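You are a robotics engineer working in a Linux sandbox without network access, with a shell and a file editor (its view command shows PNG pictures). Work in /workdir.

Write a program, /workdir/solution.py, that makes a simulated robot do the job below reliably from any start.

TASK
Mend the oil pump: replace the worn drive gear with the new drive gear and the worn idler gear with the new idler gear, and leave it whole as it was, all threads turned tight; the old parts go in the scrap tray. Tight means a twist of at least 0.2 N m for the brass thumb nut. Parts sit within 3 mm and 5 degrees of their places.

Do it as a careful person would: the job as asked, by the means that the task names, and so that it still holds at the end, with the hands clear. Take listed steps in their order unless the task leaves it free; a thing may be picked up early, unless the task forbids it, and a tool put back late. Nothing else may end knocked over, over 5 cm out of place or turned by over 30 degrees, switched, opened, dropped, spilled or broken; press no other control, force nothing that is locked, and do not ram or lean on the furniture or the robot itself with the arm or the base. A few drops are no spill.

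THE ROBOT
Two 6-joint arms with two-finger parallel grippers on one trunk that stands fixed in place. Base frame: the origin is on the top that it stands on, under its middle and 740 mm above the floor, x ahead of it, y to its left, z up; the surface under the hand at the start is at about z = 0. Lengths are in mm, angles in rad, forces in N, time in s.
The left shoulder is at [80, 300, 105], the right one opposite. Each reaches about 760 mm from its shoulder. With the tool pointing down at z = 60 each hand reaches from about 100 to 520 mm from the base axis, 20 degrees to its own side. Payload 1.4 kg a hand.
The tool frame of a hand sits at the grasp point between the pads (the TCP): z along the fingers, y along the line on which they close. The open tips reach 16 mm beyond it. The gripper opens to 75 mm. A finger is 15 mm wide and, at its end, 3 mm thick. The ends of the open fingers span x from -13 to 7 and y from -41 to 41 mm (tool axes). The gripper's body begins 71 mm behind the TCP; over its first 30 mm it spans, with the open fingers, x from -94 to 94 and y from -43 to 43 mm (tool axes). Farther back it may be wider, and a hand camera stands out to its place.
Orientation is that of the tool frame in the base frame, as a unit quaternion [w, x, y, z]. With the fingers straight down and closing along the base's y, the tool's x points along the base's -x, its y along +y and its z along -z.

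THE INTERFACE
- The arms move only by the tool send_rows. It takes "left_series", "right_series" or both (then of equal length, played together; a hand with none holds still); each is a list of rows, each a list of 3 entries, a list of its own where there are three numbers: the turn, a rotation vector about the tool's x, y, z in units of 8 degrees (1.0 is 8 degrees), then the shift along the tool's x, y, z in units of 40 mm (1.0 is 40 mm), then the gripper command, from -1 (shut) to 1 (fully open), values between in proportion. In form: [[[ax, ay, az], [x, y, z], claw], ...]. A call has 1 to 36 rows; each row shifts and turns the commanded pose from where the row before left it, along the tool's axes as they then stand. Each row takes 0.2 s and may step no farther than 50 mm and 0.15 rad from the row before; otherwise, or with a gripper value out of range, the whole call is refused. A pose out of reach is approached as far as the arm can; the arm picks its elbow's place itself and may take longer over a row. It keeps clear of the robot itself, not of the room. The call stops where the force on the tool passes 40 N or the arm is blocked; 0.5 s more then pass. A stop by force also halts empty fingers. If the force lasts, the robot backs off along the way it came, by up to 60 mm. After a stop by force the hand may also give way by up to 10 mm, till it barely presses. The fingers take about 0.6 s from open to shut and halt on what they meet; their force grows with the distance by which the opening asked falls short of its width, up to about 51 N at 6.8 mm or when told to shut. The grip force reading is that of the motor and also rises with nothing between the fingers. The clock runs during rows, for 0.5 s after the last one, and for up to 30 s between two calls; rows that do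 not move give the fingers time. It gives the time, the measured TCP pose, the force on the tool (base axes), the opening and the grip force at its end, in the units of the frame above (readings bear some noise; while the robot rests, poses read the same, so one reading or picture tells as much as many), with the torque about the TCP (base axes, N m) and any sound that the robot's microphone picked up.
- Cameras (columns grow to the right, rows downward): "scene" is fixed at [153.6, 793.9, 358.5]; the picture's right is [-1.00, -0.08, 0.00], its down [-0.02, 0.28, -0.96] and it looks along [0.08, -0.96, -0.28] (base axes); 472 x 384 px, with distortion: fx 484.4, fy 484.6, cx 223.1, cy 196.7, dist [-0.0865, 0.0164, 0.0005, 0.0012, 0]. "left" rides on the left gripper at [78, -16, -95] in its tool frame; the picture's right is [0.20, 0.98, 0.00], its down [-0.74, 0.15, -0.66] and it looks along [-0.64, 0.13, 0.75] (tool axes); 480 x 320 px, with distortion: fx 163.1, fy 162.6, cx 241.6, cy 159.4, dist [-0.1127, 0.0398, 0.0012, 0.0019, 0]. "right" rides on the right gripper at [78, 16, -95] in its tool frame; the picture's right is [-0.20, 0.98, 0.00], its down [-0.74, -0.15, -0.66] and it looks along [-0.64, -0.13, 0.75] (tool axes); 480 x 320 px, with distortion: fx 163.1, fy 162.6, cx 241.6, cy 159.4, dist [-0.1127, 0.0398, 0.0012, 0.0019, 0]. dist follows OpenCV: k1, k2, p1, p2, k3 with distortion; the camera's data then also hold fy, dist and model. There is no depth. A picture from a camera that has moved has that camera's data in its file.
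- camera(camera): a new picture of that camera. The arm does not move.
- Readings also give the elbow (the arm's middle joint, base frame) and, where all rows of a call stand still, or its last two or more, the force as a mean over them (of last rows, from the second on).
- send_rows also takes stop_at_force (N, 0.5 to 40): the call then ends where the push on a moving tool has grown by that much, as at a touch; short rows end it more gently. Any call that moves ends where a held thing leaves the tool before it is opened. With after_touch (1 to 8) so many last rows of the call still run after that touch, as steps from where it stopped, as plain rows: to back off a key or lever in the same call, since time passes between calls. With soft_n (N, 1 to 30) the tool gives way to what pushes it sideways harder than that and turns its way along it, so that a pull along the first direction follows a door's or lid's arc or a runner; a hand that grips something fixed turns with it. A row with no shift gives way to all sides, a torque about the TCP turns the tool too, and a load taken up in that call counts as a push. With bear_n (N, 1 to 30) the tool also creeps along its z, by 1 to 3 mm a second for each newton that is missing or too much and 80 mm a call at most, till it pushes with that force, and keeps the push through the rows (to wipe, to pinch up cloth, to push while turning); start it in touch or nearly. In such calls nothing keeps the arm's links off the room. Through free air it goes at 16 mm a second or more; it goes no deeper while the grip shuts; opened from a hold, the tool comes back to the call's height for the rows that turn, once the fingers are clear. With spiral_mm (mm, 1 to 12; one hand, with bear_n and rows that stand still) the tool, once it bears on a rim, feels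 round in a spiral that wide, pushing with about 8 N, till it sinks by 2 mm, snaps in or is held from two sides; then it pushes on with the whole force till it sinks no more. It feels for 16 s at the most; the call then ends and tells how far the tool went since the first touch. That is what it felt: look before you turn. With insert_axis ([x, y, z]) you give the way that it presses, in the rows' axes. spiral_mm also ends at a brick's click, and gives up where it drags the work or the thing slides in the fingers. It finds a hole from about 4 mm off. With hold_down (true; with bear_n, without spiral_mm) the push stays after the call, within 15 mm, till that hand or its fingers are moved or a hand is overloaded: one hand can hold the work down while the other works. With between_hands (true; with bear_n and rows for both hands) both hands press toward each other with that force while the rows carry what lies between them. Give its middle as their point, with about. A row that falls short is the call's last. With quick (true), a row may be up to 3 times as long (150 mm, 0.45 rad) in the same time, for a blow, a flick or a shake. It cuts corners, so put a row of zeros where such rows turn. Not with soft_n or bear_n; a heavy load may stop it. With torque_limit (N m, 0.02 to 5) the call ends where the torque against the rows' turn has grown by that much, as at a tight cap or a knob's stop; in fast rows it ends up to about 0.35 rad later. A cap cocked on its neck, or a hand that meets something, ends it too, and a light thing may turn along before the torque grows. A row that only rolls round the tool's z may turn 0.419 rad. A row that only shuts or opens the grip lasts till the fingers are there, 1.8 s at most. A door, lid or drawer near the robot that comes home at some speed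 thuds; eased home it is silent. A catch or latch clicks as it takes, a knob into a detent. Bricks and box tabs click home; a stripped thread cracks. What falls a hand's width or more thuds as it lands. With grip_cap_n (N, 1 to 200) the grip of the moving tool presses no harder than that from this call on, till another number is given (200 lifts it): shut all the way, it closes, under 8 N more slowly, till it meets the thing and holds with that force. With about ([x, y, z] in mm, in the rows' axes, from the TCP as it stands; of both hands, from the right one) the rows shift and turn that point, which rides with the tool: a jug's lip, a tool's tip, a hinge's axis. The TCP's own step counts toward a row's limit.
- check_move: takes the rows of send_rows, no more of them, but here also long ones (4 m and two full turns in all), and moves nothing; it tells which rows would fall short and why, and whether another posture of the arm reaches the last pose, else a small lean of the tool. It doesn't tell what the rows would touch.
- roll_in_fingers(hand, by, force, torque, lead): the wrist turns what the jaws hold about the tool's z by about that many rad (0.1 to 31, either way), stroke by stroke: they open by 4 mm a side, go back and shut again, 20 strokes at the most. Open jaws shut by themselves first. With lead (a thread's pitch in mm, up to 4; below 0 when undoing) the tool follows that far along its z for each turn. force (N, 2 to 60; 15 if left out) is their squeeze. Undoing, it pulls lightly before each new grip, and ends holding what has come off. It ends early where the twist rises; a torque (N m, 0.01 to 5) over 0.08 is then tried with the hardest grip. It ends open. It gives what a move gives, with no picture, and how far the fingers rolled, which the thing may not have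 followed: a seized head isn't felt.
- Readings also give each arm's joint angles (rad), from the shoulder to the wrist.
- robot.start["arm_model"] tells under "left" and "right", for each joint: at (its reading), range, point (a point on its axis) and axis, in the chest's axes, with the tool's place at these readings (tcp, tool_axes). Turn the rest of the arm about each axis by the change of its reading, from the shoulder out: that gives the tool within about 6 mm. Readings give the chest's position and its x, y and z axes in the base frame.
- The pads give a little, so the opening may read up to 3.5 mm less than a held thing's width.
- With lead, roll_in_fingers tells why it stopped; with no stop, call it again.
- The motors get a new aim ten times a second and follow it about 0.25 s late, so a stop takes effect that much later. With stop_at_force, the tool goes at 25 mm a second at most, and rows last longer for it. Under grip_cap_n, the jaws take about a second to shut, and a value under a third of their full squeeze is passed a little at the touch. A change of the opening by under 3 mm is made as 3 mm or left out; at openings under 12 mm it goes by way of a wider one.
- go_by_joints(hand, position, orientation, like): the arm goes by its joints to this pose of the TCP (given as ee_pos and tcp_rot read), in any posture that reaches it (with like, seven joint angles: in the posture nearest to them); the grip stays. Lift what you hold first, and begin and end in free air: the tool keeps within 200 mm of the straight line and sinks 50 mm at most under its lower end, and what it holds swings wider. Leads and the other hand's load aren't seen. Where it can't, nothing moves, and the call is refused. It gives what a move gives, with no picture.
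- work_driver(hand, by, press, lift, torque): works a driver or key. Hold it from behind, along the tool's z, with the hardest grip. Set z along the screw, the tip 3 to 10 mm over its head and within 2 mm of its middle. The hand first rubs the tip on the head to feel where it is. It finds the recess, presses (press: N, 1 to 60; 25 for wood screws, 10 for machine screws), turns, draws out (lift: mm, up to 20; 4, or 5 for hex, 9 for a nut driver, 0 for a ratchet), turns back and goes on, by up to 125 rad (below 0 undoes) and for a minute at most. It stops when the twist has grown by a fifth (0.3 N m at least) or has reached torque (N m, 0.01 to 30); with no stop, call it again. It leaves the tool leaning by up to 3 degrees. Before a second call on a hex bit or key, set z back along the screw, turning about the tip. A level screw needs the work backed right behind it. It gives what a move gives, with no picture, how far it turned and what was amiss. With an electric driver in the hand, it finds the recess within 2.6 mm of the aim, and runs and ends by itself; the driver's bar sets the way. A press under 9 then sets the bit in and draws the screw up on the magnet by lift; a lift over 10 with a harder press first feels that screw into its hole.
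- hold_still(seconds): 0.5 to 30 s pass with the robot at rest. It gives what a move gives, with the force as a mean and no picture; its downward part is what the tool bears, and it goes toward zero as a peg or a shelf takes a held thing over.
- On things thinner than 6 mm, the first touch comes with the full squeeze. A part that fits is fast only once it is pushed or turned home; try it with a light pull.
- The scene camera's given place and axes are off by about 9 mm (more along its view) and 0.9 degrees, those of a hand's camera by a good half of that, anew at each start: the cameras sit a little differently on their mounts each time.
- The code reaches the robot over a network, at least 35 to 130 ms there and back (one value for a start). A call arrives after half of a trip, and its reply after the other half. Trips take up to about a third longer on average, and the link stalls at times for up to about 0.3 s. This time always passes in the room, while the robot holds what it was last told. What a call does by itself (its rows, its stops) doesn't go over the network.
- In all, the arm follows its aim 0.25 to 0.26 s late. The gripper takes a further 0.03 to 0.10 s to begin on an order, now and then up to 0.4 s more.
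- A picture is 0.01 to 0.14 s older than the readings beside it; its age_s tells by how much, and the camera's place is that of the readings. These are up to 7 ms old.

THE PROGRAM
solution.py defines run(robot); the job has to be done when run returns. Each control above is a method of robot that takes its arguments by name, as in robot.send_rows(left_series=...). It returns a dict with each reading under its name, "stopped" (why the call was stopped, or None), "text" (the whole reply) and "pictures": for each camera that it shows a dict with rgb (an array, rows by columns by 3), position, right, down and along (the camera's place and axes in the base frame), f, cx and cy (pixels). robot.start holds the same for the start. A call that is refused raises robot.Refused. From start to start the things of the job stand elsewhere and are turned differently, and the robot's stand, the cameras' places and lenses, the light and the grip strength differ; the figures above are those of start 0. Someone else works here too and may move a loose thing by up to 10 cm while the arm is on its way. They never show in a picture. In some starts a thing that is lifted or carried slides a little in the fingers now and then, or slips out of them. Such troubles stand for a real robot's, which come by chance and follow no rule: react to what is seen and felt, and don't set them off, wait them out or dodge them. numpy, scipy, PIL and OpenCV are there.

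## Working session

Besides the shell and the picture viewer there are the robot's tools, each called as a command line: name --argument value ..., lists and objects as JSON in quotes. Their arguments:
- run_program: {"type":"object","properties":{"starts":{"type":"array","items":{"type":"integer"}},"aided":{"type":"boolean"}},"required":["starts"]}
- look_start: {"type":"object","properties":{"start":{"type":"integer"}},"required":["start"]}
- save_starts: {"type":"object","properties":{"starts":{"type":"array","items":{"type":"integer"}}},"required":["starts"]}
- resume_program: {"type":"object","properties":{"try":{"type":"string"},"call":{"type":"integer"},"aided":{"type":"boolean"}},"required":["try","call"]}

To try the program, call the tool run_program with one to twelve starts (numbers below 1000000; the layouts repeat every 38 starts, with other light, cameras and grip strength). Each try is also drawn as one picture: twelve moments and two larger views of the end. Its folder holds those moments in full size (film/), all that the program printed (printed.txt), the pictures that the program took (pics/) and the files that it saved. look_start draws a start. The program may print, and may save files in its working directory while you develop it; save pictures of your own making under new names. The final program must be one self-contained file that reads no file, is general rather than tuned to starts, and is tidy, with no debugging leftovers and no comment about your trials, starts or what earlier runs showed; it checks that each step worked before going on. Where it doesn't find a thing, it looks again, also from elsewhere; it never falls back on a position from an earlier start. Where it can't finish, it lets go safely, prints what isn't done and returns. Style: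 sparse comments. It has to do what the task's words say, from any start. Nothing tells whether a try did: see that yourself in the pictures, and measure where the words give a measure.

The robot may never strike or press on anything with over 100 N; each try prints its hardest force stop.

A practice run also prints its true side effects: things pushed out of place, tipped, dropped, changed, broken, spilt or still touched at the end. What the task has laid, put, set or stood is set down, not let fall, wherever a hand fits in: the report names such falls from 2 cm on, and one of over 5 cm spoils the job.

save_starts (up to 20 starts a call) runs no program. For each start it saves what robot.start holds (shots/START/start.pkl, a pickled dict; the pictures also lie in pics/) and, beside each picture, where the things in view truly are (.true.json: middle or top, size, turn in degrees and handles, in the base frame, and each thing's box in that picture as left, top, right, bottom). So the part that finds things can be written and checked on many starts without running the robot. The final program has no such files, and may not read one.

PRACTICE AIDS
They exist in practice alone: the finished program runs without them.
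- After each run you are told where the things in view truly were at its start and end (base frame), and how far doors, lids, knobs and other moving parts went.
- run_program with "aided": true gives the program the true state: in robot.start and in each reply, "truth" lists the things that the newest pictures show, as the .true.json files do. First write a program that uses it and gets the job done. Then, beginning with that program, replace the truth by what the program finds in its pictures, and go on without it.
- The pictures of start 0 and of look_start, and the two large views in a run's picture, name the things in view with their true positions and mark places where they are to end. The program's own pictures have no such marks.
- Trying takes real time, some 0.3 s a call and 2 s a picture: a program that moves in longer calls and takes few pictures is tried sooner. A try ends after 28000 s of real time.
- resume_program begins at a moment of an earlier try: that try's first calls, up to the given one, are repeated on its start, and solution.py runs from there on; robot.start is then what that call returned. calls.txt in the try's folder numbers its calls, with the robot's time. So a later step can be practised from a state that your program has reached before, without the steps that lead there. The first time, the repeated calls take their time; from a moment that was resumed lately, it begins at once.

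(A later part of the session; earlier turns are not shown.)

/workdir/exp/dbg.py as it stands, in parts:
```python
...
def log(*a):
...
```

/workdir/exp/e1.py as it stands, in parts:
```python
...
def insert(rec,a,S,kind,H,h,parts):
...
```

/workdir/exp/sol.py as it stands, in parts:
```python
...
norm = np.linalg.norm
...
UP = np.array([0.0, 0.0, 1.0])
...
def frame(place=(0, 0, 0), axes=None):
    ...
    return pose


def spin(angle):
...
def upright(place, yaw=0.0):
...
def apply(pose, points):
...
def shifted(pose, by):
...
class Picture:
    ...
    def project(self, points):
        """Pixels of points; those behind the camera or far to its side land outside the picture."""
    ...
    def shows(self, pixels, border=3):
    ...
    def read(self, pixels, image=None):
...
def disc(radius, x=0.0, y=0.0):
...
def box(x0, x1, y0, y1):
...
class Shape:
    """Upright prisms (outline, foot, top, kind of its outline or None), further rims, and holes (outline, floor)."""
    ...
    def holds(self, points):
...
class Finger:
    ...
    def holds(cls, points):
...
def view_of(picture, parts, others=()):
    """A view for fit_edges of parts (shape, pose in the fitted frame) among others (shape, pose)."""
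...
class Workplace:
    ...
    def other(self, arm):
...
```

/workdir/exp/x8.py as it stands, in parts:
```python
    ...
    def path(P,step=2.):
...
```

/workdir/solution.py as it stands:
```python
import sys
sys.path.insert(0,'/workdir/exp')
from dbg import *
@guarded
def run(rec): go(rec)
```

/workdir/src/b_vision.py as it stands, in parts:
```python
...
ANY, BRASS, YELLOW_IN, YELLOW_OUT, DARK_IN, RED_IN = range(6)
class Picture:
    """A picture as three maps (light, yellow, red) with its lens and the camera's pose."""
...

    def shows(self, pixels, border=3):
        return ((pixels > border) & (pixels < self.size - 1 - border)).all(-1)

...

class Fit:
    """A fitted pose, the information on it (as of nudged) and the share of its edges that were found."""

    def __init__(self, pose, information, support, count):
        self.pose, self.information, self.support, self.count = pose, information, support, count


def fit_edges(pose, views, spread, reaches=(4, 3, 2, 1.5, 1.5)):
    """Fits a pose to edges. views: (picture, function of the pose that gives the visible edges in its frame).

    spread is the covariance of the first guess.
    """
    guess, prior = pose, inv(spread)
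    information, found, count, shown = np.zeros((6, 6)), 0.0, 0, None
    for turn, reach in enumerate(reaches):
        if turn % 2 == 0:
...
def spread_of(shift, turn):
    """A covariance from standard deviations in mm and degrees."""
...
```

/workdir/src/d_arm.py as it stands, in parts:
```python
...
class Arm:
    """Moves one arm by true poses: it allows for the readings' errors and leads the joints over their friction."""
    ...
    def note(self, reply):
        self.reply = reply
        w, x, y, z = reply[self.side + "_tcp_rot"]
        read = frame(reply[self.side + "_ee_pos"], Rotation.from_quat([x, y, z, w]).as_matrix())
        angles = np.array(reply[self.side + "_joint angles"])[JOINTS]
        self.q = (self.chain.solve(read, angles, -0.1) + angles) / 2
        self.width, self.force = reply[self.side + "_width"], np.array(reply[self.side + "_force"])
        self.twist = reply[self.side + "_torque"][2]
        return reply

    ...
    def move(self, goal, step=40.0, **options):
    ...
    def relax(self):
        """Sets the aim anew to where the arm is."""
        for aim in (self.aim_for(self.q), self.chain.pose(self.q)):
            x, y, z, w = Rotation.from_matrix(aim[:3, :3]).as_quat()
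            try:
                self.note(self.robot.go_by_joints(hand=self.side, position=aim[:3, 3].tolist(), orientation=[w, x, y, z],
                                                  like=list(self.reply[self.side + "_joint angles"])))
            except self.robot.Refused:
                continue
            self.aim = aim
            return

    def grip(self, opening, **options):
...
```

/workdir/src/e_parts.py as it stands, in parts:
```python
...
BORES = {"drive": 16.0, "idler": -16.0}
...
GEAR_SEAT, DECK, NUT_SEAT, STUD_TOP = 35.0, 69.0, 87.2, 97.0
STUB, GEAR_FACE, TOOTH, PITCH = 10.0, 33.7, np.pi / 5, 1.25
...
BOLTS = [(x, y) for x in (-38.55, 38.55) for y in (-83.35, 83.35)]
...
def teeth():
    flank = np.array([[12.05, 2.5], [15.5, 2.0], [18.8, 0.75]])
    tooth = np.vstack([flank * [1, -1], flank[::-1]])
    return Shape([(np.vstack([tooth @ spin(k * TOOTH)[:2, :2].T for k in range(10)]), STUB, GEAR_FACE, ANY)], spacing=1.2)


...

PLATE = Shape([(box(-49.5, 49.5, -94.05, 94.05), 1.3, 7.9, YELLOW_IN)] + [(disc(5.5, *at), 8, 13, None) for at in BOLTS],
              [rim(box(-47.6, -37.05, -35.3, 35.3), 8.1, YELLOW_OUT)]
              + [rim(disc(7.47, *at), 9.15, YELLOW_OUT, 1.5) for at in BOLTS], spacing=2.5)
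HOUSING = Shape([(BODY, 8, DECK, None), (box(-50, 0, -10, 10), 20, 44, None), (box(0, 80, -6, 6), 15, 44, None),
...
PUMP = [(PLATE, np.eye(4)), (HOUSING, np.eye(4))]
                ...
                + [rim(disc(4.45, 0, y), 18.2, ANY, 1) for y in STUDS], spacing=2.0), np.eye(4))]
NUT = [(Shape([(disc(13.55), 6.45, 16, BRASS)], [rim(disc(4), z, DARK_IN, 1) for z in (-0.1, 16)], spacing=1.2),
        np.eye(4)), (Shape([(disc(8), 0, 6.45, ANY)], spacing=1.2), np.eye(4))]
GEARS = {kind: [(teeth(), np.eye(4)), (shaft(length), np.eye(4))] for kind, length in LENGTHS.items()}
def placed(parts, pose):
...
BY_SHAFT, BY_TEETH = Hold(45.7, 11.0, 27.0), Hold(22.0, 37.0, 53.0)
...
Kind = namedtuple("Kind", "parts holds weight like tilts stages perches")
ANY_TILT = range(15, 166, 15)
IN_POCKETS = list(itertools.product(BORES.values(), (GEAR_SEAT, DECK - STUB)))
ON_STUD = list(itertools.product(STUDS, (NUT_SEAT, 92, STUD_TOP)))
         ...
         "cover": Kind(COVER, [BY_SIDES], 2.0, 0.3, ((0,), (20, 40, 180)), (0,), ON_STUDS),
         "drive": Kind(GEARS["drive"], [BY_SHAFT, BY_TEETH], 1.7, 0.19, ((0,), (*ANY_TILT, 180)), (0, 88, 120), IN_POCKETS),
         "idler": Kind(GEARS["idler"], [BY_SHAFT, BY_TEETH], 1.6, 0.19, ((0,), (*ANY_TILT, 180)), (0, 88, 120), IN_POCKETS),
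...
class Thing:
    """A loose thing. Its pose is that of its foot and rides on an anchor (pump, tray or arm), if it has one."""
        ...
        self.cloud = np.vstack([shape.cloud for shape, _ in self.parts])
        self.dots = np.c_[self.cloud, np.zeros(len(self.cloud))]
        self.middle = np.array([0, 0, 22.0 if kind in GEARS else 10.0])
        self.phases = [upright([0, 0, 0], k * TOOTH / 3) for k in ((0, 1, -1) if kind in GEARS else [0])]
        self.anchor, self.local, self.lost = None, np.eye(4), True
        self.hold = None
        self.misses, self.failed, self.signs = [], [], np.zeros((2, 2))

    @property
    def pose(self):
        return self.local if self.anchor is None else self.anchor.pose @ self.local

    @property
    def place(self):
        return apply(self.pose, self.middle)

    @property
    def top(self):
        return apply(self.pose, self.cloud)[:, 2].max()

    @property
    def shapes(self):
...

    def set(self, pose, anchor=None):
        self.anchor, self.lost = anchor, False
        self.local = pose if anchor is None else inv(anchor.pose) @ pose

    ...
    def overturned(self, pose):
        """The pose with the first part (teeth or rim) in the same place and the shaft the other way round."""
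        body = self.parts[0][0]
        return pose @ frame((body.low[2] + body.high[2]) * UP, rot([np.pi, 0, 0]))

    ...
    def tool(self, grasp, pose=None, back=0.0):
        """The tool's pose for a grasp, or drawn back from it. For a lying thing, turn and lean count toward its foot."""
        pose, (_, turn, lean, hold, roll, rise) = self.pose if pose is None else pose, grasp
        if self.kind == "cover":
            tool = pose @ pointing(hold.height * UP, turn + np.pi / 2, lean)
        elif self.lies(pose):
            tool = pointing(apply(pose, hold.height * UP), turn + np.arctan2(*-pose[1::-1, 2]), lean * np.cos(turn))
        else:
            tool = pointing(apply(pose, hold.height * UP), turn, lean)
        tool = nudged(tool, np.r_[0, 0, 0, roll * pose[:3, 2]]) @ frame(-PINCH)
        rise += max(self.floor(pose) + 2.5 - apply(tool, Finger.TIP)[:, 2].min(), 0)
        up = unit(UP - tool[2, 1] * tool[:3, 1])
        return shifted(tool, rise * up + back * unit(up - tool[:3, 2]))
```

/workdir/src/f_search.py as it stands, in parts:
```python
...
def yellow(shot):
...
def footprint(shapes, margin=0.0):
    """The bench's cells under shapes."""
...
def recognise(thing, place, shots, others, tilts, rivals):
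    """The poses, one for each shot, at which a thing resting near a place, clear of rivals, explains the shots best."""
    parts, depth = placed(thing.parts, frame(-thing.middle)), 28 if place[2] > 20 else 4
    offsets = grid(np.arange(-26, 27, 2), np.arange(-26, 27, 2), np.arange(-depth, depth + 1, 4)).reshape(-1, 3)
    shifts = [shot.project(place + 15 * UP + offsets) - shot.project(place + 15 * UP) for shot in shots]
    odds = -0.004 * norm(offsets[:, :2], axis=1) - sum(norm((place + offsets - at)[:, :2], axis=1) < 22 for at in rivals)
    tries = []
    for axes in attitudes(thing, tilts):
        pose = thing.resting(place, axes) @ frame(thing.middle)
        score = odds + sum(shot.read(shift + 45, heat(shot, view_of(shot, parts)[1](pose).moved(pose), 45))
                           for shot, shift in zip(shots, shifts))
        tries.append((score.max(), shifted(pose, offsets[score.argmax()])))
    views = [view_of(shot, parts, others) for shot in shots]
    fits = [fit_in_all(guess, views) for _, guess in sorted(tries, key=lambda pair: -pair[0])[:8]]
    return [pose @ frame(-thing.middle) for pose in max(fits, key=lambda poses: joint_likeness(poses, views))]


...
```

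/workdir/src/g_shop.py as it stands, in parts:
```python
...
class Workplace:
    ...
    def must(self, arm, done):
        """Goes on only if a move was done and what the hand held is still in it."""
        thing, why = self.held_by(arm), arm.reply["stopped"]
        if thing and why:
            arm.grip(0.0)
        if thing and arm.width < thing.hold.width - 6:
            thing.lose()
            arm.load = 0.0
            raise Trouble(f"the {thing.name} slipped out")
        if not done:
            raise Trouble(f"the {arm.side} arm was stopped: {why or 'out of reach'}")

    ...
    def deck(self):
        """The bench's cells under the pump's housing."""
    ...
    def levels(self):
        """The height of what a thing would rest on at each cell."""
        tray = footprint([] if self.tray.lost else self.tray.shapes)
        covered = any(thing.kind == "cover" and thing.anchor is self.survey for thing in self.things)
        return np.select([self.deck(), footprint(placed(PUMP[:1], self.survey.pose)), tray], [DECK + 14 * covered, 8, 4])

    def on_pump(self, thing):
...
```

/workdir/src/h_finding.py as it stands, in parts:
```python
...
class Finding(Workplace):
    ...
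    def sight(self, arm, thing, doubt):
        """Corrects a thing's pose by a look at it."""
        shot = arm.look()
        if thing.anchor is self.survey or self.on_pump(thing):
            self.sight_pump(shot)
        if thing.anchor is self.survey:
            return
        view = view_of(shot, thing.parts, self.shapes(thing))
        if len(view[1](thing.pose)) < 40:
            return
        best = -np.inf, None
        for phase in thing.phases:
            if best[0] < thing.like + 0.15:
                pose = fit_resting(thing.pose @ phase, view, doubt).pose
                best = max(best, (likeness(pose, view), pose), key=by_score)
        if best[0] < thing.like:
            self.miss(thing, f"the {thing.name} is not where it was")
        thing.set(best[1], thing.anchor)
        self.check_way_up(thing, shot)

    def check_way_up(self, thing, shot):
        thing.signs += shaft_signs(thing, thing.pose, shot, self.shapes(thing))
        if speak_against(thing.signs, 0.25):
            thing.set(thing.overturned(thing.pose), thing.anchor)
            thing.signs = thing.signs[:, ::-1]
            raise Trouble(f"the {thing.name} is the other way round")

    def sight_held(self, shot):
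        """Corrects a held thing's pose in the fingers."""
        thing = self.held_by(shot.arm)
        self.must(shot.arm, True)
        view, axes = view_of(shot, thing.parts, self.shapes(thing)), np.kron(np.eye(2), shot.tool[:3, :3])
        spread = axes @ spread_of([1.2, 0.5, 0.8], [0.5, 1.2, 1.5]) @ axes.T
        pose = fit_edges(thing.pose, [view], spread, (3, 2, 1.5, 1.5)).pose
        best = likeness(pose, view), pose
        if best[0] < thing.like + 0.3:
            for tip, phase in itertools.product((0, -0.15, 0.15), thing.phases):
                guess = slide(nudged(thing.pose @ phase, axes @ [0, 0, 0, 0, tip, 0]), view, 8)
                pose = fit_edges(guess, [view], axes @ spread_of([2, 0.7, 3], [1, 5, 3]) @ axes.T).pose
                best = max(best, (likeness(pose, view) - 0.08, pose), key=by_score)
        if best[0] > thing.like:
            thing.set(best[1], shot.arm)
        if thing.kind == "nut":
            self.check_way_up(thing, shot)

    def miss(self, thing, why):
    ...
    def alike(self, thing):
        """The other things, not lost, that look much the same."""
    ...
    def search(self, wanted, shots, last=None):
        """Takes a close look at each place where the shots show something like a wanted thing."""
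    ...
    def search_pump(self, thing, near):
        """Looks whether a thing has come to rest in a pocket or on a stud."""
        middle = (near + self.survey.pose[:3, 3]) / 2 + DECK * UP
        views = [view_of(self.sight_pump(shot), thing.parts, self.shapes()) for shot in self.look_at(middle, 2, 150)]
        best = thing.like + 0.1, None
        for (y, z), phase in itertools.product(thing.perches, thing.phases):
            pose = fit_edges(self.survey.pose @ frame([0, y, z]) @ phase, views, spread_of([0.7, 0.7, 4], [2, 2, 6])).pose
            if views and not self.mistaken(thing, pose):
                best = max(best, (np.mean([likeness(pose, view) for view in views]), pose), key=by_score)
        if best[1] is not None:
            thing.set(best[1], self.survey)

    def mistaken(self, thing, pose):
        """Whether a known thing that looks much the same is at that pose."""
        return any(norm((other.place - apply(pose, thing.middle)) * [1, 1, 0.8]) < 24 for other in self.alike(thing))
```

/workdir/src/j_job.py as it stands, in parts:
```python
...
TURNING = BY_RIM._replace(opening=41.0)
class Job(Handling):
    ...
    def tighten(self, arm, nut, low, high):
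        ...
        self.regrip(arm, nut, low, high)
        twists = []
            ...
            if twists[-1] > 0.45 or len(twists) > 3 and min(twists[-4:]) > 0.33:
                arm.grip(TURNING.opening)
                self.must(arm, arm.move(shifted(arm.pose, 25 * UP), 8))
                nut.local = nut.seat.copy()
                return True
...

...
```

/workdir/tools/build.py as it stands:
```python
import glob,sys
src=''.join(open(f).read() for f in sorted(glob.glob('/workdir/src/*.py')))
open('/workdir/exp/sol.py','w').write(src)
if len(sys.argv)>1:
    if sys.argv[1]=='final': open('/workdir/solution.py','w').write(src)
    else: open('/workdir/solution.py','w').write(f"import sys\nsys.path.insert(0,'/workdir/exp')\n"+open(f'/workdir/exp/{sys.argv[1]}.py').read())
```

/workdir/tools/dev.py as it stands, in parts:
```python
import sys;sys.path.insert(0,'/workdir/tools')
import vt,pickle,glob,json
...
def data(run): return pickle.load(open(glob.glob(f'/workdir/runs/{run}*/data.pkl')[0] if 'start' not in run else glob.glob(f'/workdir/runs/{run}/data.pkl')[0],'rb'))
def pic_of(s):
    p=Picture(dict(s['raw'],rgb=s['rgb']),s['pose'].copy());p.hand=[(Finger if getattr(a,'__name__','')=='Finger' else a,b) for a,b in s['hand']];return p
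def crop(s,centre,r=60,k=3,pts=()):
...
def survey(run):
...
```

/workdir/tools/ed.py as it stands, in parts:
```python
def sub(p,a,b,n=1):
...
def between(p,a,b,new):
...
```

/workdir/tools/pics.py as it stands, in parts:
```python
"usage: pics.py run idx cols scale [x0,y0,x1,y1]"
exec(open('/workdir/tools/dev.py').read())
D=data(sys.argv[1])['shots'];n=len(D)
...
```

View /workdir/view/a.png

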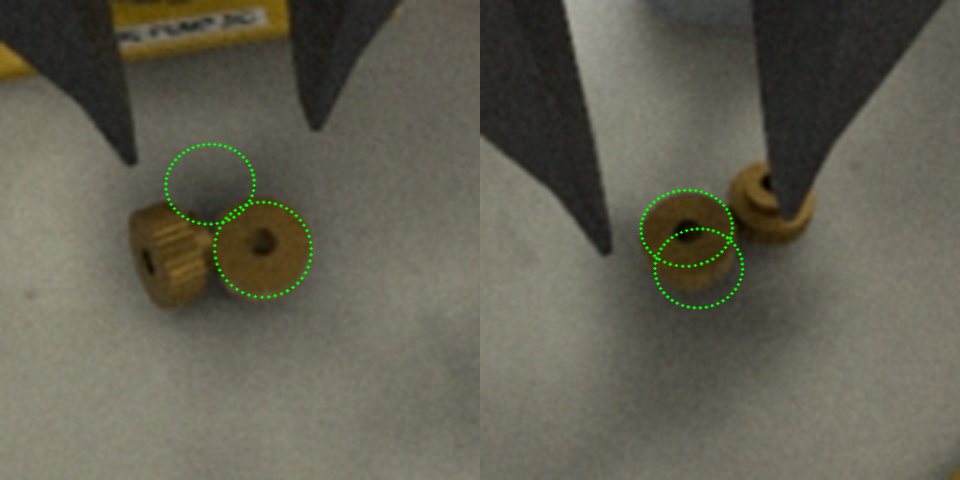

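```bash
cd /workdir && cat > /tmp/p.py <<'EOF'
import sys;sys.path.insert(0,'/workdir/tools')
from ed import *
sub('src/e_parts.py','''NUT = [(Shape''','''PLUG = np.c_[disc(4, 0, BORES["idler"])[::6], np.full(8, 18.5)]
NUT = [(Shape''')
sub('src/e_parts.py','''        """The pose with the first part (teeth or rim) in the same place and the shaft the other way round."""
''','''        """The pose that looks much the same: the cover end for end, else teeth or rim in place and the shaft reversed."""
        if self.kind == "cover":
            return pose @ upright([0, 0, 0], np.pi)
''')
sub('src/e_parts.py','''    def set(self, pose, anchor=None):''','''    @property
    def spacing(self):
        """The middles of two such things can't be closer than this."""
        return 0.63 * self.holds[-1].width

    def set(self, pose, anchor=None):''')
sub('src/f_search.py','''        if thing.kind == "nut":
            view = view_of(shot, NUT, others)''','''        if thing.kind == "cover":
            pixels = shot.project(apply(at, PLUG))
            signs[:, j] = (shot.read(pixels, yellow(shot)) * shot.shows(pixels)).mean()
        if thing.kind == "nut":
            view = view_of(shot, NUT, others)''')
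sub('src/f_search.py','''    odds = -0.004 * norm(offsets[:, :2], axis=1) - sum(norm((place + offsets - at)[:, :2], axis=1) < 22 for at in rivals)
''','''    odds = -0.004 * norm(offsets[:, :2], axis=1)
    odds -= sum(norm((place + offsets - at)[:, :2], axis=1) < thing.spacing for at in rivals)
''')
sub('src/h_finding.py','''        return any(norm((other.place - apply(pose, thing.middle)) * [1, 1, 0.8]) < 24 for other in self.alike(thing))''',
'''        place = apply(pose, thing.middle)
        return any(norm((other.place - place) * [1, 1, 0.8]) < thing.spacing for other in self.alike(thing))''')
sub('src/h_finding.py','''        if best[0] < thing.like:
            self.miss(''','''        if best[0] < thing.like or self.mistaken(thing, best[1]):
            self.miss(''')
for f in ('f_search','h_finding'):
    sub(f'src/{f}.py','shaft_signs','end_signs',0)
EOF
python3 /tmp/p.py; grep -n "shaft_signs\|shaft signs\|signs of its" -r src exp/dbg.py tools | head; cat > /tmp/e3.py <<'EOF'
import sys;sys.path.insert(0,'/workdir/tools')
from dev import *
import re
th=Thing('cover','cover',grey)
for run in sorted(glob.glob('runs/04[56]_*')):
    d=data(run[5:]);S=d['shots'];L=open(run+'/log.txt').read().split('\n');out=[]
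    for l in L:
        m=re.search(r'sight #(\d+) cover',l)
        if m:
            i=int(m[1]);s=S[i];pose=[t[2] for t in S[min(i+1,len(S)-1)]['things'] if t[1]=='cover'][0]
            if norm(pose[:3,3]-[t[2] for t in s['things'] if t[1]=='cover'][0][:3,3])<15:
                out.append('%.1f/%.1f'%tuple(end_signs(th,pose,pic_of(s),[])[0]))
    print(run[5:],*out)
EOF
python3 /tmp/e3.py
```

```text
src/h_finding.py:127:        """What a close look at a place may show: (likeness to spare, thing, pose, signs of its shaft)."""
src/f_search.py:242:    """How sure it is that the shots show a thing at these poses: (likeness to spare, thing, pose, shaft signs)."""
tools/rec.py:16:    sg=sum(shaft_signs(p,s,o) for p,s in zip(poses,shots)).ravel() if k in GEARS else ''
045_start76 1.0/0.0 1.0/0.0 1.0/0.0
045_start77 1.0/0.0 1.0/0.0 1.0/0.0
045_start78 1.0/0.0 1.0/0.0 1.0/0.0
045_start81 1.0/0.0 1.0/0.0 1.0/0.0
045_start84 1.0/0.0 1.0/0.0 1.0/0.0
045_start85 1.0/0.0 1.0/0.0 1.0/0.0
045_start86 1.0/0.0 1.0/0.0 1.0/0.0
045_start88 1.0/0.0 1.0/0.0 1.0/0.0
046_start116 1.0/0.0 1.0/0.0 1.0/0.0
046_start79 1.0/0.0 1.0/0.0 1.0/0.0
046_start80 1.0/0.0 1.0/0.0 1.0/0.0 0.0/1.0 0.0/1.0 0.0/1.0 1.0/0.0 1.0/0.0
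046_start82 1.0/0.0 0.5/0.0 1.0/0.0 1.0/0.0
046_start83 1.0/0.0 1.0/0.0 1.0/0.0
046_start87 1.0/0.0 1.0/0.0 1.0/0.0
046_start89 1.0/0.0 1.0/0.0 1.0/0.0
046_start90 1.0/0.0 1.0/0.0 1.0/0.0
046_start91 1.0/0.0 1.0/0.0 1.0/0.0
046_start92 1.0/0.0 1.0/0.0 1.0/0.0
```

```bash
cd /workdir && python3 - <<'EOF'
import glob,re,numpy as np
free=[];fin=[]
for f in sorted(glob.glob('runs/04[056]_*/log.txt')+glob.glob('runs/03[7-9]_*/log.txt')+glob.glob('runs/04[1-3]_*/log.txt')):
    L=open(f).read().split('\n');on=False;cur=[]
    for l in L:
        if 'STEP' in l: on='screw a thumb nut tight' in l;cur=[]
        if on and 'stroke end' in l:
            m=re.search(r'stroke end (\S+) .* z (\S+)',l);cur.append((float(m[1]),float(m[2])))
        if on and 'tighten' in l:
            free.append(max([t for t,z in cur if 89<z<94] or [0]));fin.append((f[5:17],l[l.index('tighten'):]))
print(len(free),np.percentile(free,[0,50,90,100]))
for x in fin[-12:]: print(*x)
print([x for x in fin if 'False' in x[1]][:8])
EOF
```

```text
81 [0.04 0.07 0.09 0.11]
046_start83/ tighten True [0.05, -0.03, 0.22, -0.26, 0.42, 0.59, 0.07, -0.05]
046_start83/ tighten True [-0.06, 0.36, -0.45, 0.29, 0.37, 0.56, 0.02, -0.04]
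046_start87/ tighten True [-0.05, 0.06, 0.17, 0.26, 0.21, 0.27, 0.37, 0.54, 0.02, 0.01]
046_start87/ tighten True [-0.05, 0.2, -0.07, 0.18, 0.31, 0.38, 0.56, 0.04, 0.01]
046_start89/ tighten True [-0.06, 0.43, -0.32, 0.25, 0.42, 0.51, 0.06, -0.01]
046_start89/ tighten True [-0.05, 0.6, -0.5, 0.27, 0.29, 0.44, 0.74, 0.02, 0.01]
046_start90/ tighten True [0.04, -0.02, 0.45, -0.3, 0.36, 0.47, 0.03, 0.01]
046_start90/ tighten True [0.04, -0.04, 0.46, -0.38, 0.38, 0.48, 0.01, -0.02]
046_start91/ tighten True [0.03, -0.03, 0.43, -0.36, 0.42, 0.54, 0.05, 0.02]
046_start91/ tighten True [0.05, -0.02, 0.23, -0.42, 0.29, 0.6, 0.02, 0.02]
046_start92/ tighten True [-0.04, 0.49, -0.49, 0.23, 0.28, 0.49, 0.05, 0.02]
046_start92/ tighten True [-0.04, 0.31, -0.26, 0.19, 0.33, 0.42, 0.52, 0.03, -0.03]
[('042_start74/', 'tighten False [0.08, 0.07, 0.07, 0.09, 0.06, 0.05, 0.04, 0.13, 0.06, 0.09]'), ('045_start85/', 'tighten False [0.07, 0.01, 0.04, 0.06, 0.07, 0.05, 0.05, 0.06, 0.03, 0.04]'), ('046_start80/', 'tighten False [0.05, 0.04, 0.11, 0.03, 0.04, 0.07, 0.06, 0.07, 0.07, 0.13]'), ('046_start82/', 'tighten False [0.09, 0.06, 0.06, 0.05, 0.04, 0.07, 0.04, 0.02, 0.1, 0.04]')]
```

```bash
cd /workdir && python3 tools/build.py && python3 - <<'EOF'
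import ast,re,collections
src=open('exp/sol.py').read();t=ast.parse(src)
names=collections.Counter(re.findall(r'[A-Za-z_][A-Za-z_0-9]*',src))
defs=set()
for n in ast.walk(t):
    if isinstance(n,(ast.FunctionDef,ast.ClassDef)): defs.add(n.name)
    if isinstance(n,ast.Name) and isinstance(n.ctx,ast.Store): defs.add(n.id)
    if isinstance(n,ast.Attribute) and isinstance(n.ctx,ast.Store): defs.add(n.attr)
    if isinstance(n,ast.alias): defs.add(n.asname or n.name)
    if isinstance(n,ast.arg): defs.add(n.arg)
loads=set()
for n in ast.walk(t):
    if isinstance(n,ast.Name) and isinstance(n.ctx,ast.Load): loads.add(n.id)
    if isinstance(n,ast.Attribute) and isinstance(n.ctx,ast.Load): loads.add(n.attr)
print(sorted(defs-loads))
for f in ast.walk(t):
    if isinstance(f,ast.FunctionDef):
        st={n.id for n in ast.walk(f) if isinstance(n,ast.Name) and isinstance(n.ctx,ast.Store)}|{a.arg for a in f.args.args}
        ld={n.id for n in ast.walk(f) if isinstance(n,ast.Name) and isinstance(n.ctx,ast.Load)}
        if st-ld-{'_','self'}: print(f.name,st-ld-{'_','self'})
EOF
awk 'length>120 {print FILENAME": "FNR": "length}' src/*.py; grep -n "\.rgb\|\.prisms\|\.count\b\|on_level" src/*.py; python3 -m pyflakes exp/sol.py 2>&1 | head -3
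```

```text
['_', '__getitem__', '__len__', 'force', 'on_level']
poses {'cls'}
after {'held'}
src/d_arm.py: 241: 121
src/e_parts.py: 22: 122
src/e_parts.py: 29: 121
src/e_parts.py: 79: 124
src/e_parts.py: 80: 124
src/e_parts.py: 132: 122
src/e_parts.py: 152: 121
src/g_shop.py: 199: 121
src/h_finding.py: 166: 122
src/j_job.py: 213: 126
src/b_vision.py:11:        self.rgb = np.asarray(raw["rgb"])
src/b_vision.py:12:        r, g, b = np.moveaxis(self.rgb.astype(np.float32), 2, 0)
src/b_vision.py:18:        self.size = np.array(self.rgb.shape[1::-1])
src/b_vision.py:55:    def on_level(self, pixels, z):
src/b_vision.py:156:        self.pose, self.information, self.support, self.count = pose, information, support, count
src/c_shapes.py:28:        self.prisms, self.rims = prisms, list(rims)
src/c_shapes.py:79:        for outline, foot, top, kind in self.prisms:
src/d_arm.py:337:        if fit.count < 80:
python3.13: No module named pyflakes
```

```bash
cd /workdir && cat > /tmp/p.py <<'EOF'
import sys;sys.path.insert(0,'/workdir/tools')
from ed import *
sub('src/b_vision.py','''        self.rgb = np.asarray(raw["rgb"])
        r, g, b = np.moveaxis(self.rgb.astype(np.float32), 2, 0)
''','''        r, g, b = np.moveaxis(np.asarray(raw["rgb"], np.float32), 2, 0)
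''')
sub('src/b_vision.py','np.array(self.rgb.shape[1::-1])','np.array(total.shape[::-1])')
between('src/b_vision.py','    def on_level','    def shows','')
between('src/b_vision.py','class Fit:','def fit_edges','''# information: on the pose, as of nudged; support: the share that was found of the count of edge points
Fit = namedtuple("Fit", "pose information support count")


''')
sub('src/d_arm.py','''        self.width, self.force = reply[self.side + "_width"], np.array(reply[self.side + "_force"])
        self.twist = reply[self.side + "_torque"][2]
''','''        self.width, self.twist = reply[self.side + "_width"], reply[self.side + "_torque"][2]
''')
sub('src/d_arm.py','''                self.note(self.robot.go_by_joints(hand=self.side, position=aim[:3, 3].tolist(), orientation=[w, x, y, z],
                                                  like=list(self.reply[self.side + "_joint angles"])))
''','''                self.note(self.robot.go_by_joints(hand=self.side, position=aim[:3, 3].tolist(),
                                                  orientation=[w, x, y, z],
                                                  like=list(self.reply[self.side + "_joint angles"])))
''')
sub('src/e_parts.py','''    return Shape([(np.vstack([tooth @ spin(k * TOOTH)[:2, :2].T for k in range(10)]), STUB, GEAR_FACE, ANY)], spacing=1.2)
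''','''    outline = np.vstack([tooth @ spin(k * TOOTH)[:2, :2].T for k in range(10)])
    return Shape([(outline, STUB, GEAR_FACE, ANY)], spacing=1.2)
''')
sub('src/e_parts.py','''PLATE = Shape([(box(-49.5, 49.5, -94.05, 94.05), 1.3, 7.9, YELLOW_IN)] + [(disc(5.5, *at), 8, 13, None) for at in BOLTS],
''','''PLATE = Shape([(box(-49.5, 49.5, -94.05, 94.05), 1.3, 7.9, YELLOW_IN)]
              + [(disc(5.5, *at), 8, 13, None) for at in BOLTS],
''')
between('src/e_parts.py','         "drive": Kind(','         "tray"','''         "drive": Kind(GEARS["drive"], [BY_SHAFT, BY_TEETH], 1.7, 0.19, GEAR_TILTS, (0, 88, 120), IN_POCKETS),
         "idler": Kind(GEARS["idler"], [BY_SHAFT, BY_TEETH], 1.6, 0.19, GEAR_TILTS, (0, 88, 120), IN_POCKETS),
''')
sub('src/e_parts.py','''IN_POCKETS = ''','''GEAR_TILTS = (0,), (*ANY_TILT, 180)
IN_POCKETS = ''')
sub('src/e_parts.py','''"""The pose that looks much the same: the cover end for end, else teeth or rim in place and the shaft reversed."""''',
'''"""The pose that looks much the same: the cover end for end, a gear or nut with its shaft the other way."""''')
sub('src/e_parts.py','''"""The tool's pose for a grasp, or drawn back from it. For a lying thing, turn and lean count toward its foot."""''',
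'''"""The tool's pose for a grasp, or drawn back from it. If the thing lies, turn and lean count to its foot."""''')
sub('src/g_shop.py','''        return np.select([self.deck(), footprint(placed(PUMP[:1], self.survey.pose)), tray], [DECK + 14 * covered, 8, 4])
''','''        plate = footprint(placed(PUMP[:1], self.survey.pose))
        return np.select([self.deck(), plate, tray], [DECK + 14 * covered, 8, 4])
''')
sub('src/h_finding.py','''            pose = fit_edges(self.survey.pose @ frame([0, y, z]) @ phase, views, spread_of([0.7, 0.7, 4], [2, 2, 6])).pose
''','''            guess = self.survey.pose @ frame([0, y, z]) @ phase
            pose = fit_edges(guess, views, spread_of([0.7, 0.7, 4], [2, 2, 6])).pose
''')
sub('src/j_job.py','''                arm.load = 0.0
                nut.set(self.survey.pose @ frame([0, nut.seat[1, 3], STUD_TOP - 2 - PITCH * (high - low) / 6.3]), self.survey)
''','''                arm.load, height = 0.0, STUD_TOP - 2 - PITCH * (high - low) / (2 * np.pi)
                nut.set(self.survey.pose @ frame([0, nut.seat[1, 3], height]), self.survey)
''')
sub('src/j_job.py','''                arm.grip(TURNING.opening)
                self.must(arm, arm.move(shifted(arm.pose, 25 * UP), 8))
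''','''                print(f"A thumb nut is tight: the twist reads {twists[-1]:.2f} N m.")
                arm.grip(TURNING.opening)
                self.must(arm, arm.move(shifted(arm.pose, 25 * UP), 8))
''')
sub('src/h_finding.py','pose, signs of its shaft)','pose, end signs)')
sub('src/f_search.py','pose, shaft signs)','pose, end signs)')
# the development harness keeps the raw picture and the force itself
sub('exp/dbg.py','OUT=[]','''OUT=[]
_oi=Picture.__init__
def _pi(s,raw,pose=None): _oi(s,raw,pose);s.rgb=np.asarray(raw['rgb'])
Picture.__init__=_pi
Arm.force=property(lambda a:np.array(a.reply[a.side+'_force']))''')
sub('tools/dev.py','''def pic_of(s):
    p=Picture(dict(s['raw'],rgb=s['rgb']),s['pose'].copy());''','''def pic_of(s):
    p=Picture(dict(s['raw'],rgb=s['rgb']),s['pose'].copy());p.rgb=s['rgb'];''')
EOF
python3 /tmp/p.py && awk 'length>120 {print FILENAME": "FNR": "length}' src/*.py; python3 tools/build.py final && python3 -W error -c "
import importlib.util,sys
s=importlib.util.spec_from_file_location('s','solution.py');m=importlib.util.module_from_spec(s);s.loader.exec_module(m);print('ok')" && wc solution.py && cp solution.py /workdir/exp/final_047.py; python3 /tmp/e3.py | head -2
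```

```text
ok
  2259  12821 107518 solution.py
045_start76 1.0/0.0 1.0/0.0 1.0/0.0
045_start77 1.0/0.0 1.0/0.0 1.0/0.0
```

run_program --starts '[1003,1004,1005,1006,1007,1008,1009,1010,1011,1012]' --aided false

```text
start 1003: the program ran to its end; ended at 958 s after 486 calls; force stops 0; side effects: none; picture: runs/047_start1003/film.png
truly, at the start (base frame, mm): new drive gear middle [265.0, 327.0, 34.0], turned -155.0 degrees; new idler gear middle [98.0, 101.0, 25.0], turned -66.0 degrees; pump cover middle [220.0, -50.0, 79.0], turned -90.0 degrees; brass thumb nut middle [220.0, 12.0, 95.0], turned -90.0 degrees; brass thumb nut middle [220.0, -112.0, 95.0], turned -90.0 degrees; worn drive gear middle [220.0, -34.0, 69.0], turned -90.0 degrees; scrap tray top [299.0, -317.0, 4.0], turned -71.0 degrees; scrap tray middle [299.0, -317.0, 15.0], turned -71.0 degrees; leaflet middle [513.0, 24.0, 133.0], turned -96.0 degrees
truly, at the end (base frame, mm): new drive gear middle [220.0, -34.0, 69.0], turned 162.0 degrees; pump cover middle [220.0, -50.0, 79.0], turned -90.0 degrees; brass thumb nut middle [220.0, 12.0, 95.0], turned -2.0 degrees; brass thumb nut middle [220.0, -112.0, 95.0], turned 41.0 degrees; worn drive gear middle [272.0, -296.0, 38.0], turned -154.0 degrees; worn idler gear middle [328.0, -339.0, 29.0], turned -167.0 degrees; scrap tray top [299.0, -317.0, 4.0], turned -71.0 degrees; scrap tray middle [299.0, -317.0, 15.0], turned -71.0 degrees; exhaust valve box middle [-40.0, -450.0, 14.0], turned -96.0 degrees
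A thumb nut is tight: the twist reads 0.51 N m.
A thumb nut is tight: the twist reads 0.52 N m.
The pump is mended.

start 1004: the program ran to its end; ended at 949 s after 504 calls; force stops 0; side effects: none; picture: runs/047_start1004/film.png
truly, at the start (base frame, mm): new drive gear middle [231.0, -183.0, 34.0], turned 75.0 degrees; pump cover middle [320.0, -150.0, 79.0], turned -90.0 degrees; brass thumb nut middle [320.0, -88.0, 95.0], turned -90.0 degrees; brass thumb nut middle [320.0, -212.0, 95.0], turned -90.0 degrees; worn drive gear middle [320.0, -134.0, 69.0], turned -90.0 degrees; scrap tray top [275.0, -388.0, 4.0], turned -115.0 degrees; leaflet middle [576.0, -206.0, 133.0], turned -98.0 degrees; scrap tray middle [275.0, -388.0, 15.0], turned -115.0 degrees; exhaust valve box middle [60.0, -550.0, 14.0], turned -96.0 degrees
truly, at the end (base frame, mm): new drive gear middle [320.0, -134.0, 69.0], turned 90.0 degrees; new idler gear middle [320.0, -166.0, 60.0], turned 147.0 degrees; pump cover middle [320.0, -150.0, 79.0], turned -90.0 degrees; brass thumb nut middle [320.0, -88.0, 95.0], turned 66.0 degrees; brass thumb nut middle [320.0, -212.0, 95.0], turned -6.0 degrees; worn drive gear middle [274.0, -355.0, 38.0], turned -126.0 degrees; worn idler gear middle [278.0, -425.0, 29.0], turned -101.0 degrees; scrap tray top [275.0, -388.0, 4.0], turned -115.0 degrees; scrap tray middle [275.0, -388.0, 15.0], turned -115.0 degrees; exhaust valve box middle [60.0, -550.0, 14.0], turned -96.0 degrees
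A thumb nut is tight: the twist reads 0.59 N m.
A thumb nut is tight: the twist reads 0.49 N m.
The pump is mended.

start 1005: the program ran to its end; ended at 908 s after 467 calls; force stops 0; side effects: none; picture: runs/047_start1005/film.png
truly, at the start (base frame, mm): new drive gear middle [3.0, 90.0, 34.0], turned -14.0 degrees; new idler gear middle [84.0, 72.0, 25.0], turned -159.0 degrees; pump cover middle [170.0, -100.0, 79.0], turned -90.0 degrees; brass thumb nut middle [170.0, -38.0, 95.0], turned -90.0 degrees; brass thumb nut middle [170.0, -162.0, 95.0], turned -90.0 degrees; worn drive gear middle [170.0, -84.0, 69.0], turned -90.0 degrees; scrap tray top [238.0, -338.0, 4.0], turned -60.0 degrees; leaflet middle [530.0, -186.0, 133.0], turned -86.0 degrees; scrap tray middle [238.0, -338.0, 15.0], turned -60.0 degrees
truly, at the end (base frame, mm): new drive gear middle [170.0, -84.0, 69.0], turned -54.0 degrees; new idler gear middle [170.0, -116.0, 60.0], turned 179.0 degrees; pump cover middle [170.0, -100.0, 79.0], turned -90.0 degrees; brass thumb nut middle [170.0, -38.0, 95.0], turned 37.0 degrees; brass thumb nut middle [170.0, -162.0, 95.0], turned 41.0 degrees; worn drive gear middle [210.0, -323.0, 38.0], turned 146.0 degrees; worn idler gear middle [269.0, -358.0, 29.0], turned -178.0 degrees; scrap tray top [238.0, -338.0, 4.0], turned -60.0 degrees; scrap tray middle [238.0, -338.0, 15.0], turned -60.0 degrees; exhaust valve box middle [-90.0, -500.0, 14.0], turned -96.0 degrees; leaflet middle [530.0, -186.0, 133.0], turned -86.0 degrees
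A thumb nut is tight: the twist reads 0.47 N m.
A thumb nut is tight: the twist reads 0.56 N m.
The pump is mended.

start 1006: the program ran to its end; ended at 978 s after 487 calls; force stops 0; side effects: none; picture: runs/047_start1006/film.png
truly, at the start (base frame, mm): new drive gear middle [357.0, 137.0, 34.0], turned 42.0 degrees; new idler gear middle [138.0, 143.0, 25.0], turned -23.0 degrees; pump cover middle [220.0, -50.0, 79.0], turned -90.0 degrees; brass thumb nut middle [220.0, 12.0, 95.0], turned -90.0 degrees; brass thumb nut middle [220.0, -112.0, 95.0], turned -90.0 degrees; worn drive gear middle [220.0, -34.0, 69.0], turned -90.0 degrees; leaflet middle [545.0, -166.0, 133.0], turned -76.0 degrees; scrap tray middle [244.0, -373.0, 15.0], turned -112.0 degrees
truly, at the end (base frame, mm): new drive gear middle [220.0, -34.0, 69.0], turned -54.0 degrees; pump cover middle [220.0, -50.0, 79.0], turned -90.0 degrees; brass thumb nut middle [220.0, 12.0, 95.0], turned 30.0 degrees; brass thumb nut middle [220.0, -112.0, 95.0], turned 17.0 degrees; worn drive gear middle [214.0, -394.0, 38.0], turned 130.0 degrees; worn idler gear middle [270.0, -353.0, 29.0], turned -85.0 degrees; scrap tray top [244.0, -373.0, 4.0], turned -112.0 degrees; scrap tray middle [244.0, -373.0, 15.0], turned -112.0 degrees; exhaust valve box middle [-40.0, -450.0, 14.0], turned -96.0 degrees
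A thumb nut is tight: the twist reads 0.60 N m.
A thumb nut is tight: the twist reads 0.55 N m.
The pump is mended.

start 1007: the program ran to its end; ended at 952 s after 489 calls; force stops 0; side effects: none; picture: runs/047_start1007/film.png
truly, at the start (base frame, mm): new drive gear middle [315.0, 219.0, 34.0], turned 169.0 degrees; new idler gear middle [180.0, 62.0, 25.0], turned 165.0 degrees; pump cover middle [220.0, -50.0, 79.0], turned -90.0 degrees; brass thumb nut middle [220.0, 12.0, 95.0], turned -90.0 degrees; brass thumb nut middle [220.0, -112.0, 95.0], turned -90.0 degrees; worn drive gear middle [220.0, -34.0, 69.0], turned -90.0 degrees; scrap tray middle [239.0, -243.0, 15.0], turned 14.0 degrees; leaflet middle [547.0, 3.0, 133.0], turned -95.0 degrees
truly, at the end (base frame, mm): new drive gear middle [220.0, -34.0, 69.0], turned 90.0 degrees; new idler gear middle [220.0, -66.0, 60.0], turned 146.0 degrees; pump cover middle [221.0, -50.0, 79.0], turned -90.0 degrees; brass thumb nut middle [220.0, 12.0, 95.0], turned -24.0 degrees; brass thumb nut middle [220.0, -112.0, 95.0], turned 32.0 degrees; worn drive gear middle [274.0, -253.0, 38.0], turned -145.0 degrees; worn idler gear middle [208.0, -233.0, 29.0], turned 176.0 degrees; scrap tray top [239.0, -243.0, 4.0], turned 14.0 degrees; scrap tray middle [239.0, -243.0, 15.0], turned 14.0 degrees; exhaust valve box middle [-40.0, -450.0, 14.0], turned -96.0 degrees
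A thumb nut is tight: the twist reads 0.58 N m.
A thumb nut is tight: the twist reads 0.54 N m.
The pump is mended.

start 1008: the program ran to its end; ended at 851 s after 467 calls; force stops 0; side effects: none; picture: runs/047_start1008/film.png
truly, at the start (base frame, mm): new drive gear middle [327.0, -13.0, 34.0], turned -94.0 degrees; new idler gear middle [126.0, 68.0, 25.0], turned 101.0 degrees; pump cover middle [270.0, -150.0, 79.0], turned -90.0 degrees; brass thumb nut middle [270.0, -88.0, 95.0], turned -90.0 degrees; brass thumb nut middle [270.0, -212.0, 95.0], turned -90.0 degrees; worn drive gear middle [270.0, -134.0, 69.0], turned -90.0 degrees; scrap tray top [300.0, -428.0, 4.0], turned -88.0 degrees; scrap tray middle [300.0, -428.0, 15.0], turned -88.0 degrees; leaflet middle [603.0, -182.0, 133.0], turned -95.0 degrees
truly, at the end (base frame, mm): new drive gear middle [270.0, -134.0, 69.0], turned -54.0 degrees; pump cover middle [270.0, -150.0, 79.0], turned -90.0 degrees; brass thumb nut middle [270.0, -88.0, 95.0], turned 0.0 degrees; brass thumb nut middle [270.0, -212.0, 95.0], turned 8.0 degrees; worn drive gear middle [284.0, -400.0, 38.0], turned 177.0 degrees; worn idler gear middle [318.0, -461.0, 29.0], turned -107.0 degrees; scrap tray top [300.0, -428.0, 4.0], turned -88.0 degrees; scrap tray middle [300.0, -428.0, 15.0], turned -88.0 degrees; exhaust valve box middle [10.0, -550.0, 14.0], turned -96.0 degrees
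A thumb nut is tight: the twist reads 0.46 N m.
A thumb nut is tight: the twist reads 0.53 N m.
The pump is mended.

start 1009: the program ran to its end; ended at 906 s after 477 calls; force stops 0; side effects: none; picture: runs/047_start1009/film.png
truly, at the start (base frame, mm): new drive gear middle [248.0, 349.0, 34.0], turned -2.0 degrees; new idler gear middle [113.0, 29.0, 25.0], turned -53.0 degrees; pump cover middle [220.0, 0.0, 79.0], turned -90.0 degrees; brass thumb nut middle [220.0, 62.0, 95.0], turned -90.0 degrees; brass thumb nut middle [220.0, -62.0, 95.0], turned -90.0 degrees; worn drive gear middle [220.0, 16.0, 69.0], turned -90.0 degrees; scrap tray top [217.0, -215.0, 4.0], turned -59.0 degrees; leaflet middle [545.0, 118.0, 133.0], turned -79.0 degrees; scrap tray middle [217.0, -215.0, 15.0], turned -59.0 degrees
truly, at the end (base frame, mm): new drive gear middle [220.0, 16.0, 69.0], turned -125.0 degrees; pump cover middle [220.0, 0.0, 79.0], turned -90.0 degrees; brass thumb nut middle [220.0, 62.0, 95.0], turned 9.0 degrees; brass thumb nut middle [220.0, -62.0, 95.0], turned -5.0 degrees; worn drive gear middle [185.0, -201.0, 38.0], turned -74.0 degrees; worn idler gear middle [248.0, -231.0, 29.0], turned -73.0 degrees; scrap tray top [217.0, -215.0, 4.0], turned -59.0 degrees; exhaust valve box middle [-40.0, -400.0, 14.0], turned -96.0 degrees; scrap tray middle [217.0, -215.0, 15.0], turned -59.0 degrees
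A thumb nut is tight: the twist reads 0.53 N m.
A thumb nut is tight: the twist reads 0.51 N m.
The pump is mended.

start 1010: the program ran to its end; ended at 970 s after 530 calls; force stops 0; side effects: none; picture: runs/047_start1010/film.png
truly, at the start (base frame, mm): new drive gear middle [284.0, 41.0, 34.0], turned -95.0 degrees; new idler gear middle [421.0, 219.0, 25.0], turned -129.0 degrees; pump cover middle [320.0, -100.0, 79.0], turned -90.0 degrees; brass thumb nut middle [320.0, -38.0, 95.0], turned -90.0 degrees; brass thumb nut middle [320.0, -162.0, 95.0], turned -90.0 degrees; worn drive gear middle [320.0, -84.0, 69.0], turned -90.0 degrees; scrap tray top [339.0, -421.0, 4.0], turned -80.0 degrees; scrap tray middle [339.0, -421.0, 15.0], turned -80.0 degrees; leaflet middle [625.0, -159.0, 133.0], turned -94.0 degrees; exhaust valve box middle [60.0, -500.0, 14.0], turned -96.0 degrees
truly, at the end (base frame, mm): new drive gear middle [320.0, -84.0, 69.0], turned -90.0 degrees; new idler gear middle [320.0, -116.0, 60.0], turned -144.0 degrees; pump cover middle [321.0, -100.0, 79.0], turned -90.0 degrees; brass thumb nut middle [320.0, -38.0, 95.0], turned -41.0 degrees; brass thumb nut middle [320.0, -162.0, 95.0], turned -34.0 degrees; worn drive gear middle [320.0, -395.0, 38.0], turned 176.0 degrees; worn idler gear middle [365.0, -448.0, 29.0], turned -106.0 degrees; scrap tray top [339.0, -421.0, 4.0], turned -80.0 degrees; exhaust valve box middle [60.0, -500.0, 14.0], turned -96.0 degrees; scrap tray middle [339.0, -421.0, 15.0], turned -80.0 degrees
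A thumb nut is tight: the twist reads 0.47 N m.
A thumb nut is tight: the twist reads 0.56 N m.
The pump is mended.

start 1011: the program ran to its end; ended at 914 s after 497 calls; force stops 0; side effects: none; picture: runs/047_start1011/film.png
truly, at the start (base frame, mm): new drive gear middle [267.0, 282.0, 34.0], turned 121.0 degrees; new idler gear middle [181.0, -211.0, 25.0], turned 18.0 degrees; pump cover middle [270.0, -100.0, 79.0], turned -90.0 degrees; brass thumb nut middle [270.0, -38.0, 95.0], turned -90.0 degrees; brass thumb nut middle [270.0, -162.0, 95.0], turned -90.0 degrees; worn drive gear middle [270.0, -84.0, 69.0], turned -90.0 degrees; scrap tray top [319.0, -327.0, 4.0], turned -92.0 degrees; scrap tray middle [319.0, -327.0, 15.0], turned -92.0 degrees; leaflet middle [534.0, -71.0, 133.0], turned -81.0 degrees
truly, at the end (base frame, mm): new drive gear middle [270.0, -84.0, 69.0], turned 91.0 degrees; new idler gear middle [270.0, -116.0, 60.0], turned 144.0 degrees; pump cover middle [271.0, -100.0, 79.0], turned -90.0 degrees; brass thumb nut middle [270.0, -38.0, 95.0], turned -18.0 degrees; brass thumb nut middle [270.0, -162.0, 95.0], turned -8.0 degrees; worn drive gear middle [304.0, -298.0, 38.0], turned -160.0 degrees; worn idler gear middle [337.0, -358.0, 29.0], turned 3.0 degrees; scrap tray top [319.0, -327.0, 4.0], turned -92.0 degrees; scrap tray middle [319.0, -327.0, 15.0], turned -92.0 degrees; exhaust valve box middle [10.0, -500.0, 14.0], turned -96.0 degrees
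A thumb nut is tight: the twist reads 0.47 N m.
A thumb nut is tight: the twist reads 0.53 N m.
The pump is mended.

start 1012: the program ran to its end; ended at 1294 s after 634 calls; force stops 0; side effects: none; picture: runs/047_start1012/film.png
truly, at the start (base frame, mm): new drive gear middle [337.0, 228.0, 34.0], turned 15.0 degrees; new idler gear middle [96.0, 54.0, 25.0], turned -130.0 degrees; pump cover middle [220.0, -50.0, 79.0], turned -90.0 degrees; brass thumb nut middle [220.0, 12.0, 95.0], turned -90.0 degrees; brass thumb nut middle [220.0, -112.0, 95.0], turned -90.0 degrees; worn drive gear middle [220.0, -34.0, 69.0], turned -90.0 degrees; scrap tray top [267.0, -345.0, 4.0], turned -127.0 degrees; scrap tray middle [267.0, -345.0, 15.0], turned -127.0 degrees; leaflet middle [587.0, -47.0, 133.0], turned -90.0 degrees
truly, at the end (base frame, mm): new drive gear middle [220.0, -34.0, 69.0], turned -90.0 degrees; pump cover middle [220.0, -50.0, 79.0], turned -90.0 degrees; brass thumb nut middle [220.0, 12.0, 95.0], turned 1.0 degrees; brass thumb nut middle [220.0, -112.0, 95.0], turned 28.0 degrees; worn drive gear middle [236.0, -358.0, 38.0], turned -128.0 degrees; worn idler gear middle [298.0, -332.0, 29.0], turned 12.0 degrees; scrap tray top [267.0, -345.0, 4.0], turned -127.0 degrees; scrap tray middle [267.0, -345.0, 15.0], turned -127.0 degrees; exhaust valve box middle [-40.0, -450.0, 14.0], turned -96.0 degrees
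Trying to fit the new drive gear: the new drive gear slipped out
Trying to fit the new drive gear: the new drive gear is not where it was
A thumb nut is tight: the twist reads 0.54 N m.
A thumb nut is tight: the twist reads 0.52 N m.
The pump is mended.
```

```bash
cd /workdir && cmp solution.py exp/final_047.py && echo same && ls runs/047_start1003 runs/047_start1003/film && ls runs/047_start1003/pics | tail -30 | tr '\n' ' ' && head -5 runs/047_start1003/calls.txt && cat tools/near.py
```

```text
same
runs/047_start1003:
calls.txt
film
film.png
pics
printed.txt
solution.py

runs/047_start1003/film:
00_0s.png
01_35s.png
02_79s.png
03_109s.png
04_162s.png
05_231s.png
06_323s.png
07_449s.png
08_619s.png
09_725s.png
10_856s.png
11_958s.png
404_left.json 404_left.png 407_left.json 407_left.png 409_left.json 409_left.png 412_left.json 412_left.png 414_left.json 414_left.png 418_left.json 418_left.png 469_right.json 469_right.png 472_right.json 472_right.png 474_right.json 474_right.png 477_right.json 477_right.png 479_right.json 479_right.png 482_right.json 482_right.png 530_right.json 530_right.png 533_right.json 533_right.png 537_right.json 537_right.png 1 2.0 s send_rows
2 4.0 s send_rows
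3 4.8 s send_rows
4 4.9 s camera
5 5.9 s send_rows
"""near.py RUN x y z first_call [count]: crops of the program's own pictures round a point."""
from dev import *
run=sys.argv[1];P=np.array(list(map(float,sys.argv[2:5])));first=int(sys.argv[5]);count=int(sys.argv[6]) if len(sys.argv)>6 else 8
last=int(sys.argv[7]) if len(sys.argv)>7 else 1e9
L=[]
for f in glob.glob(f'/workdir/runs/{run}/pics/*.json'):
    n=int(f.split('/')[-1].split('_')[0])
    if n<first or n>last or 'true' in f: continue
    j=json.load(open(f));j['rgb']=cv2.imread(f[:-5]+'.png')[...,::-1];p=Picture(j);c=p.project(P)
    if p.shows(c,25): L.append((norm(p.eye-P),n,p,c))
L.sort(key=lambda r:r[0]);ims=[];seen=[]
for d,n,p,c in L:
    if any(norm(p.eye-e)<25 for e in seen): continue
    seen.append(p.eye);r=50;c=np.clip(c,r,p.size-r).astype(int)
    im=cv2.resize(p.rgb[c[1]-r:c[1]+r,c[0]-r:c[0]+r],None,fx=3,fy=3,interpolation=cv2.INTER_CUBIC);cv2.putText(im,f'{n} d{d:.0f}',(3,14),0,.5,(255,0,0),1);ims.append(im)
    if len(ims)==count: break
while len(ims)%4: ims.append(0*ims[0])
cv2.imwrite('/workdir/view/a.png',np.vstack([np.hstack(ims[i:i+4]) for i in range(0,len(ims),4)])[...,::-1])
```

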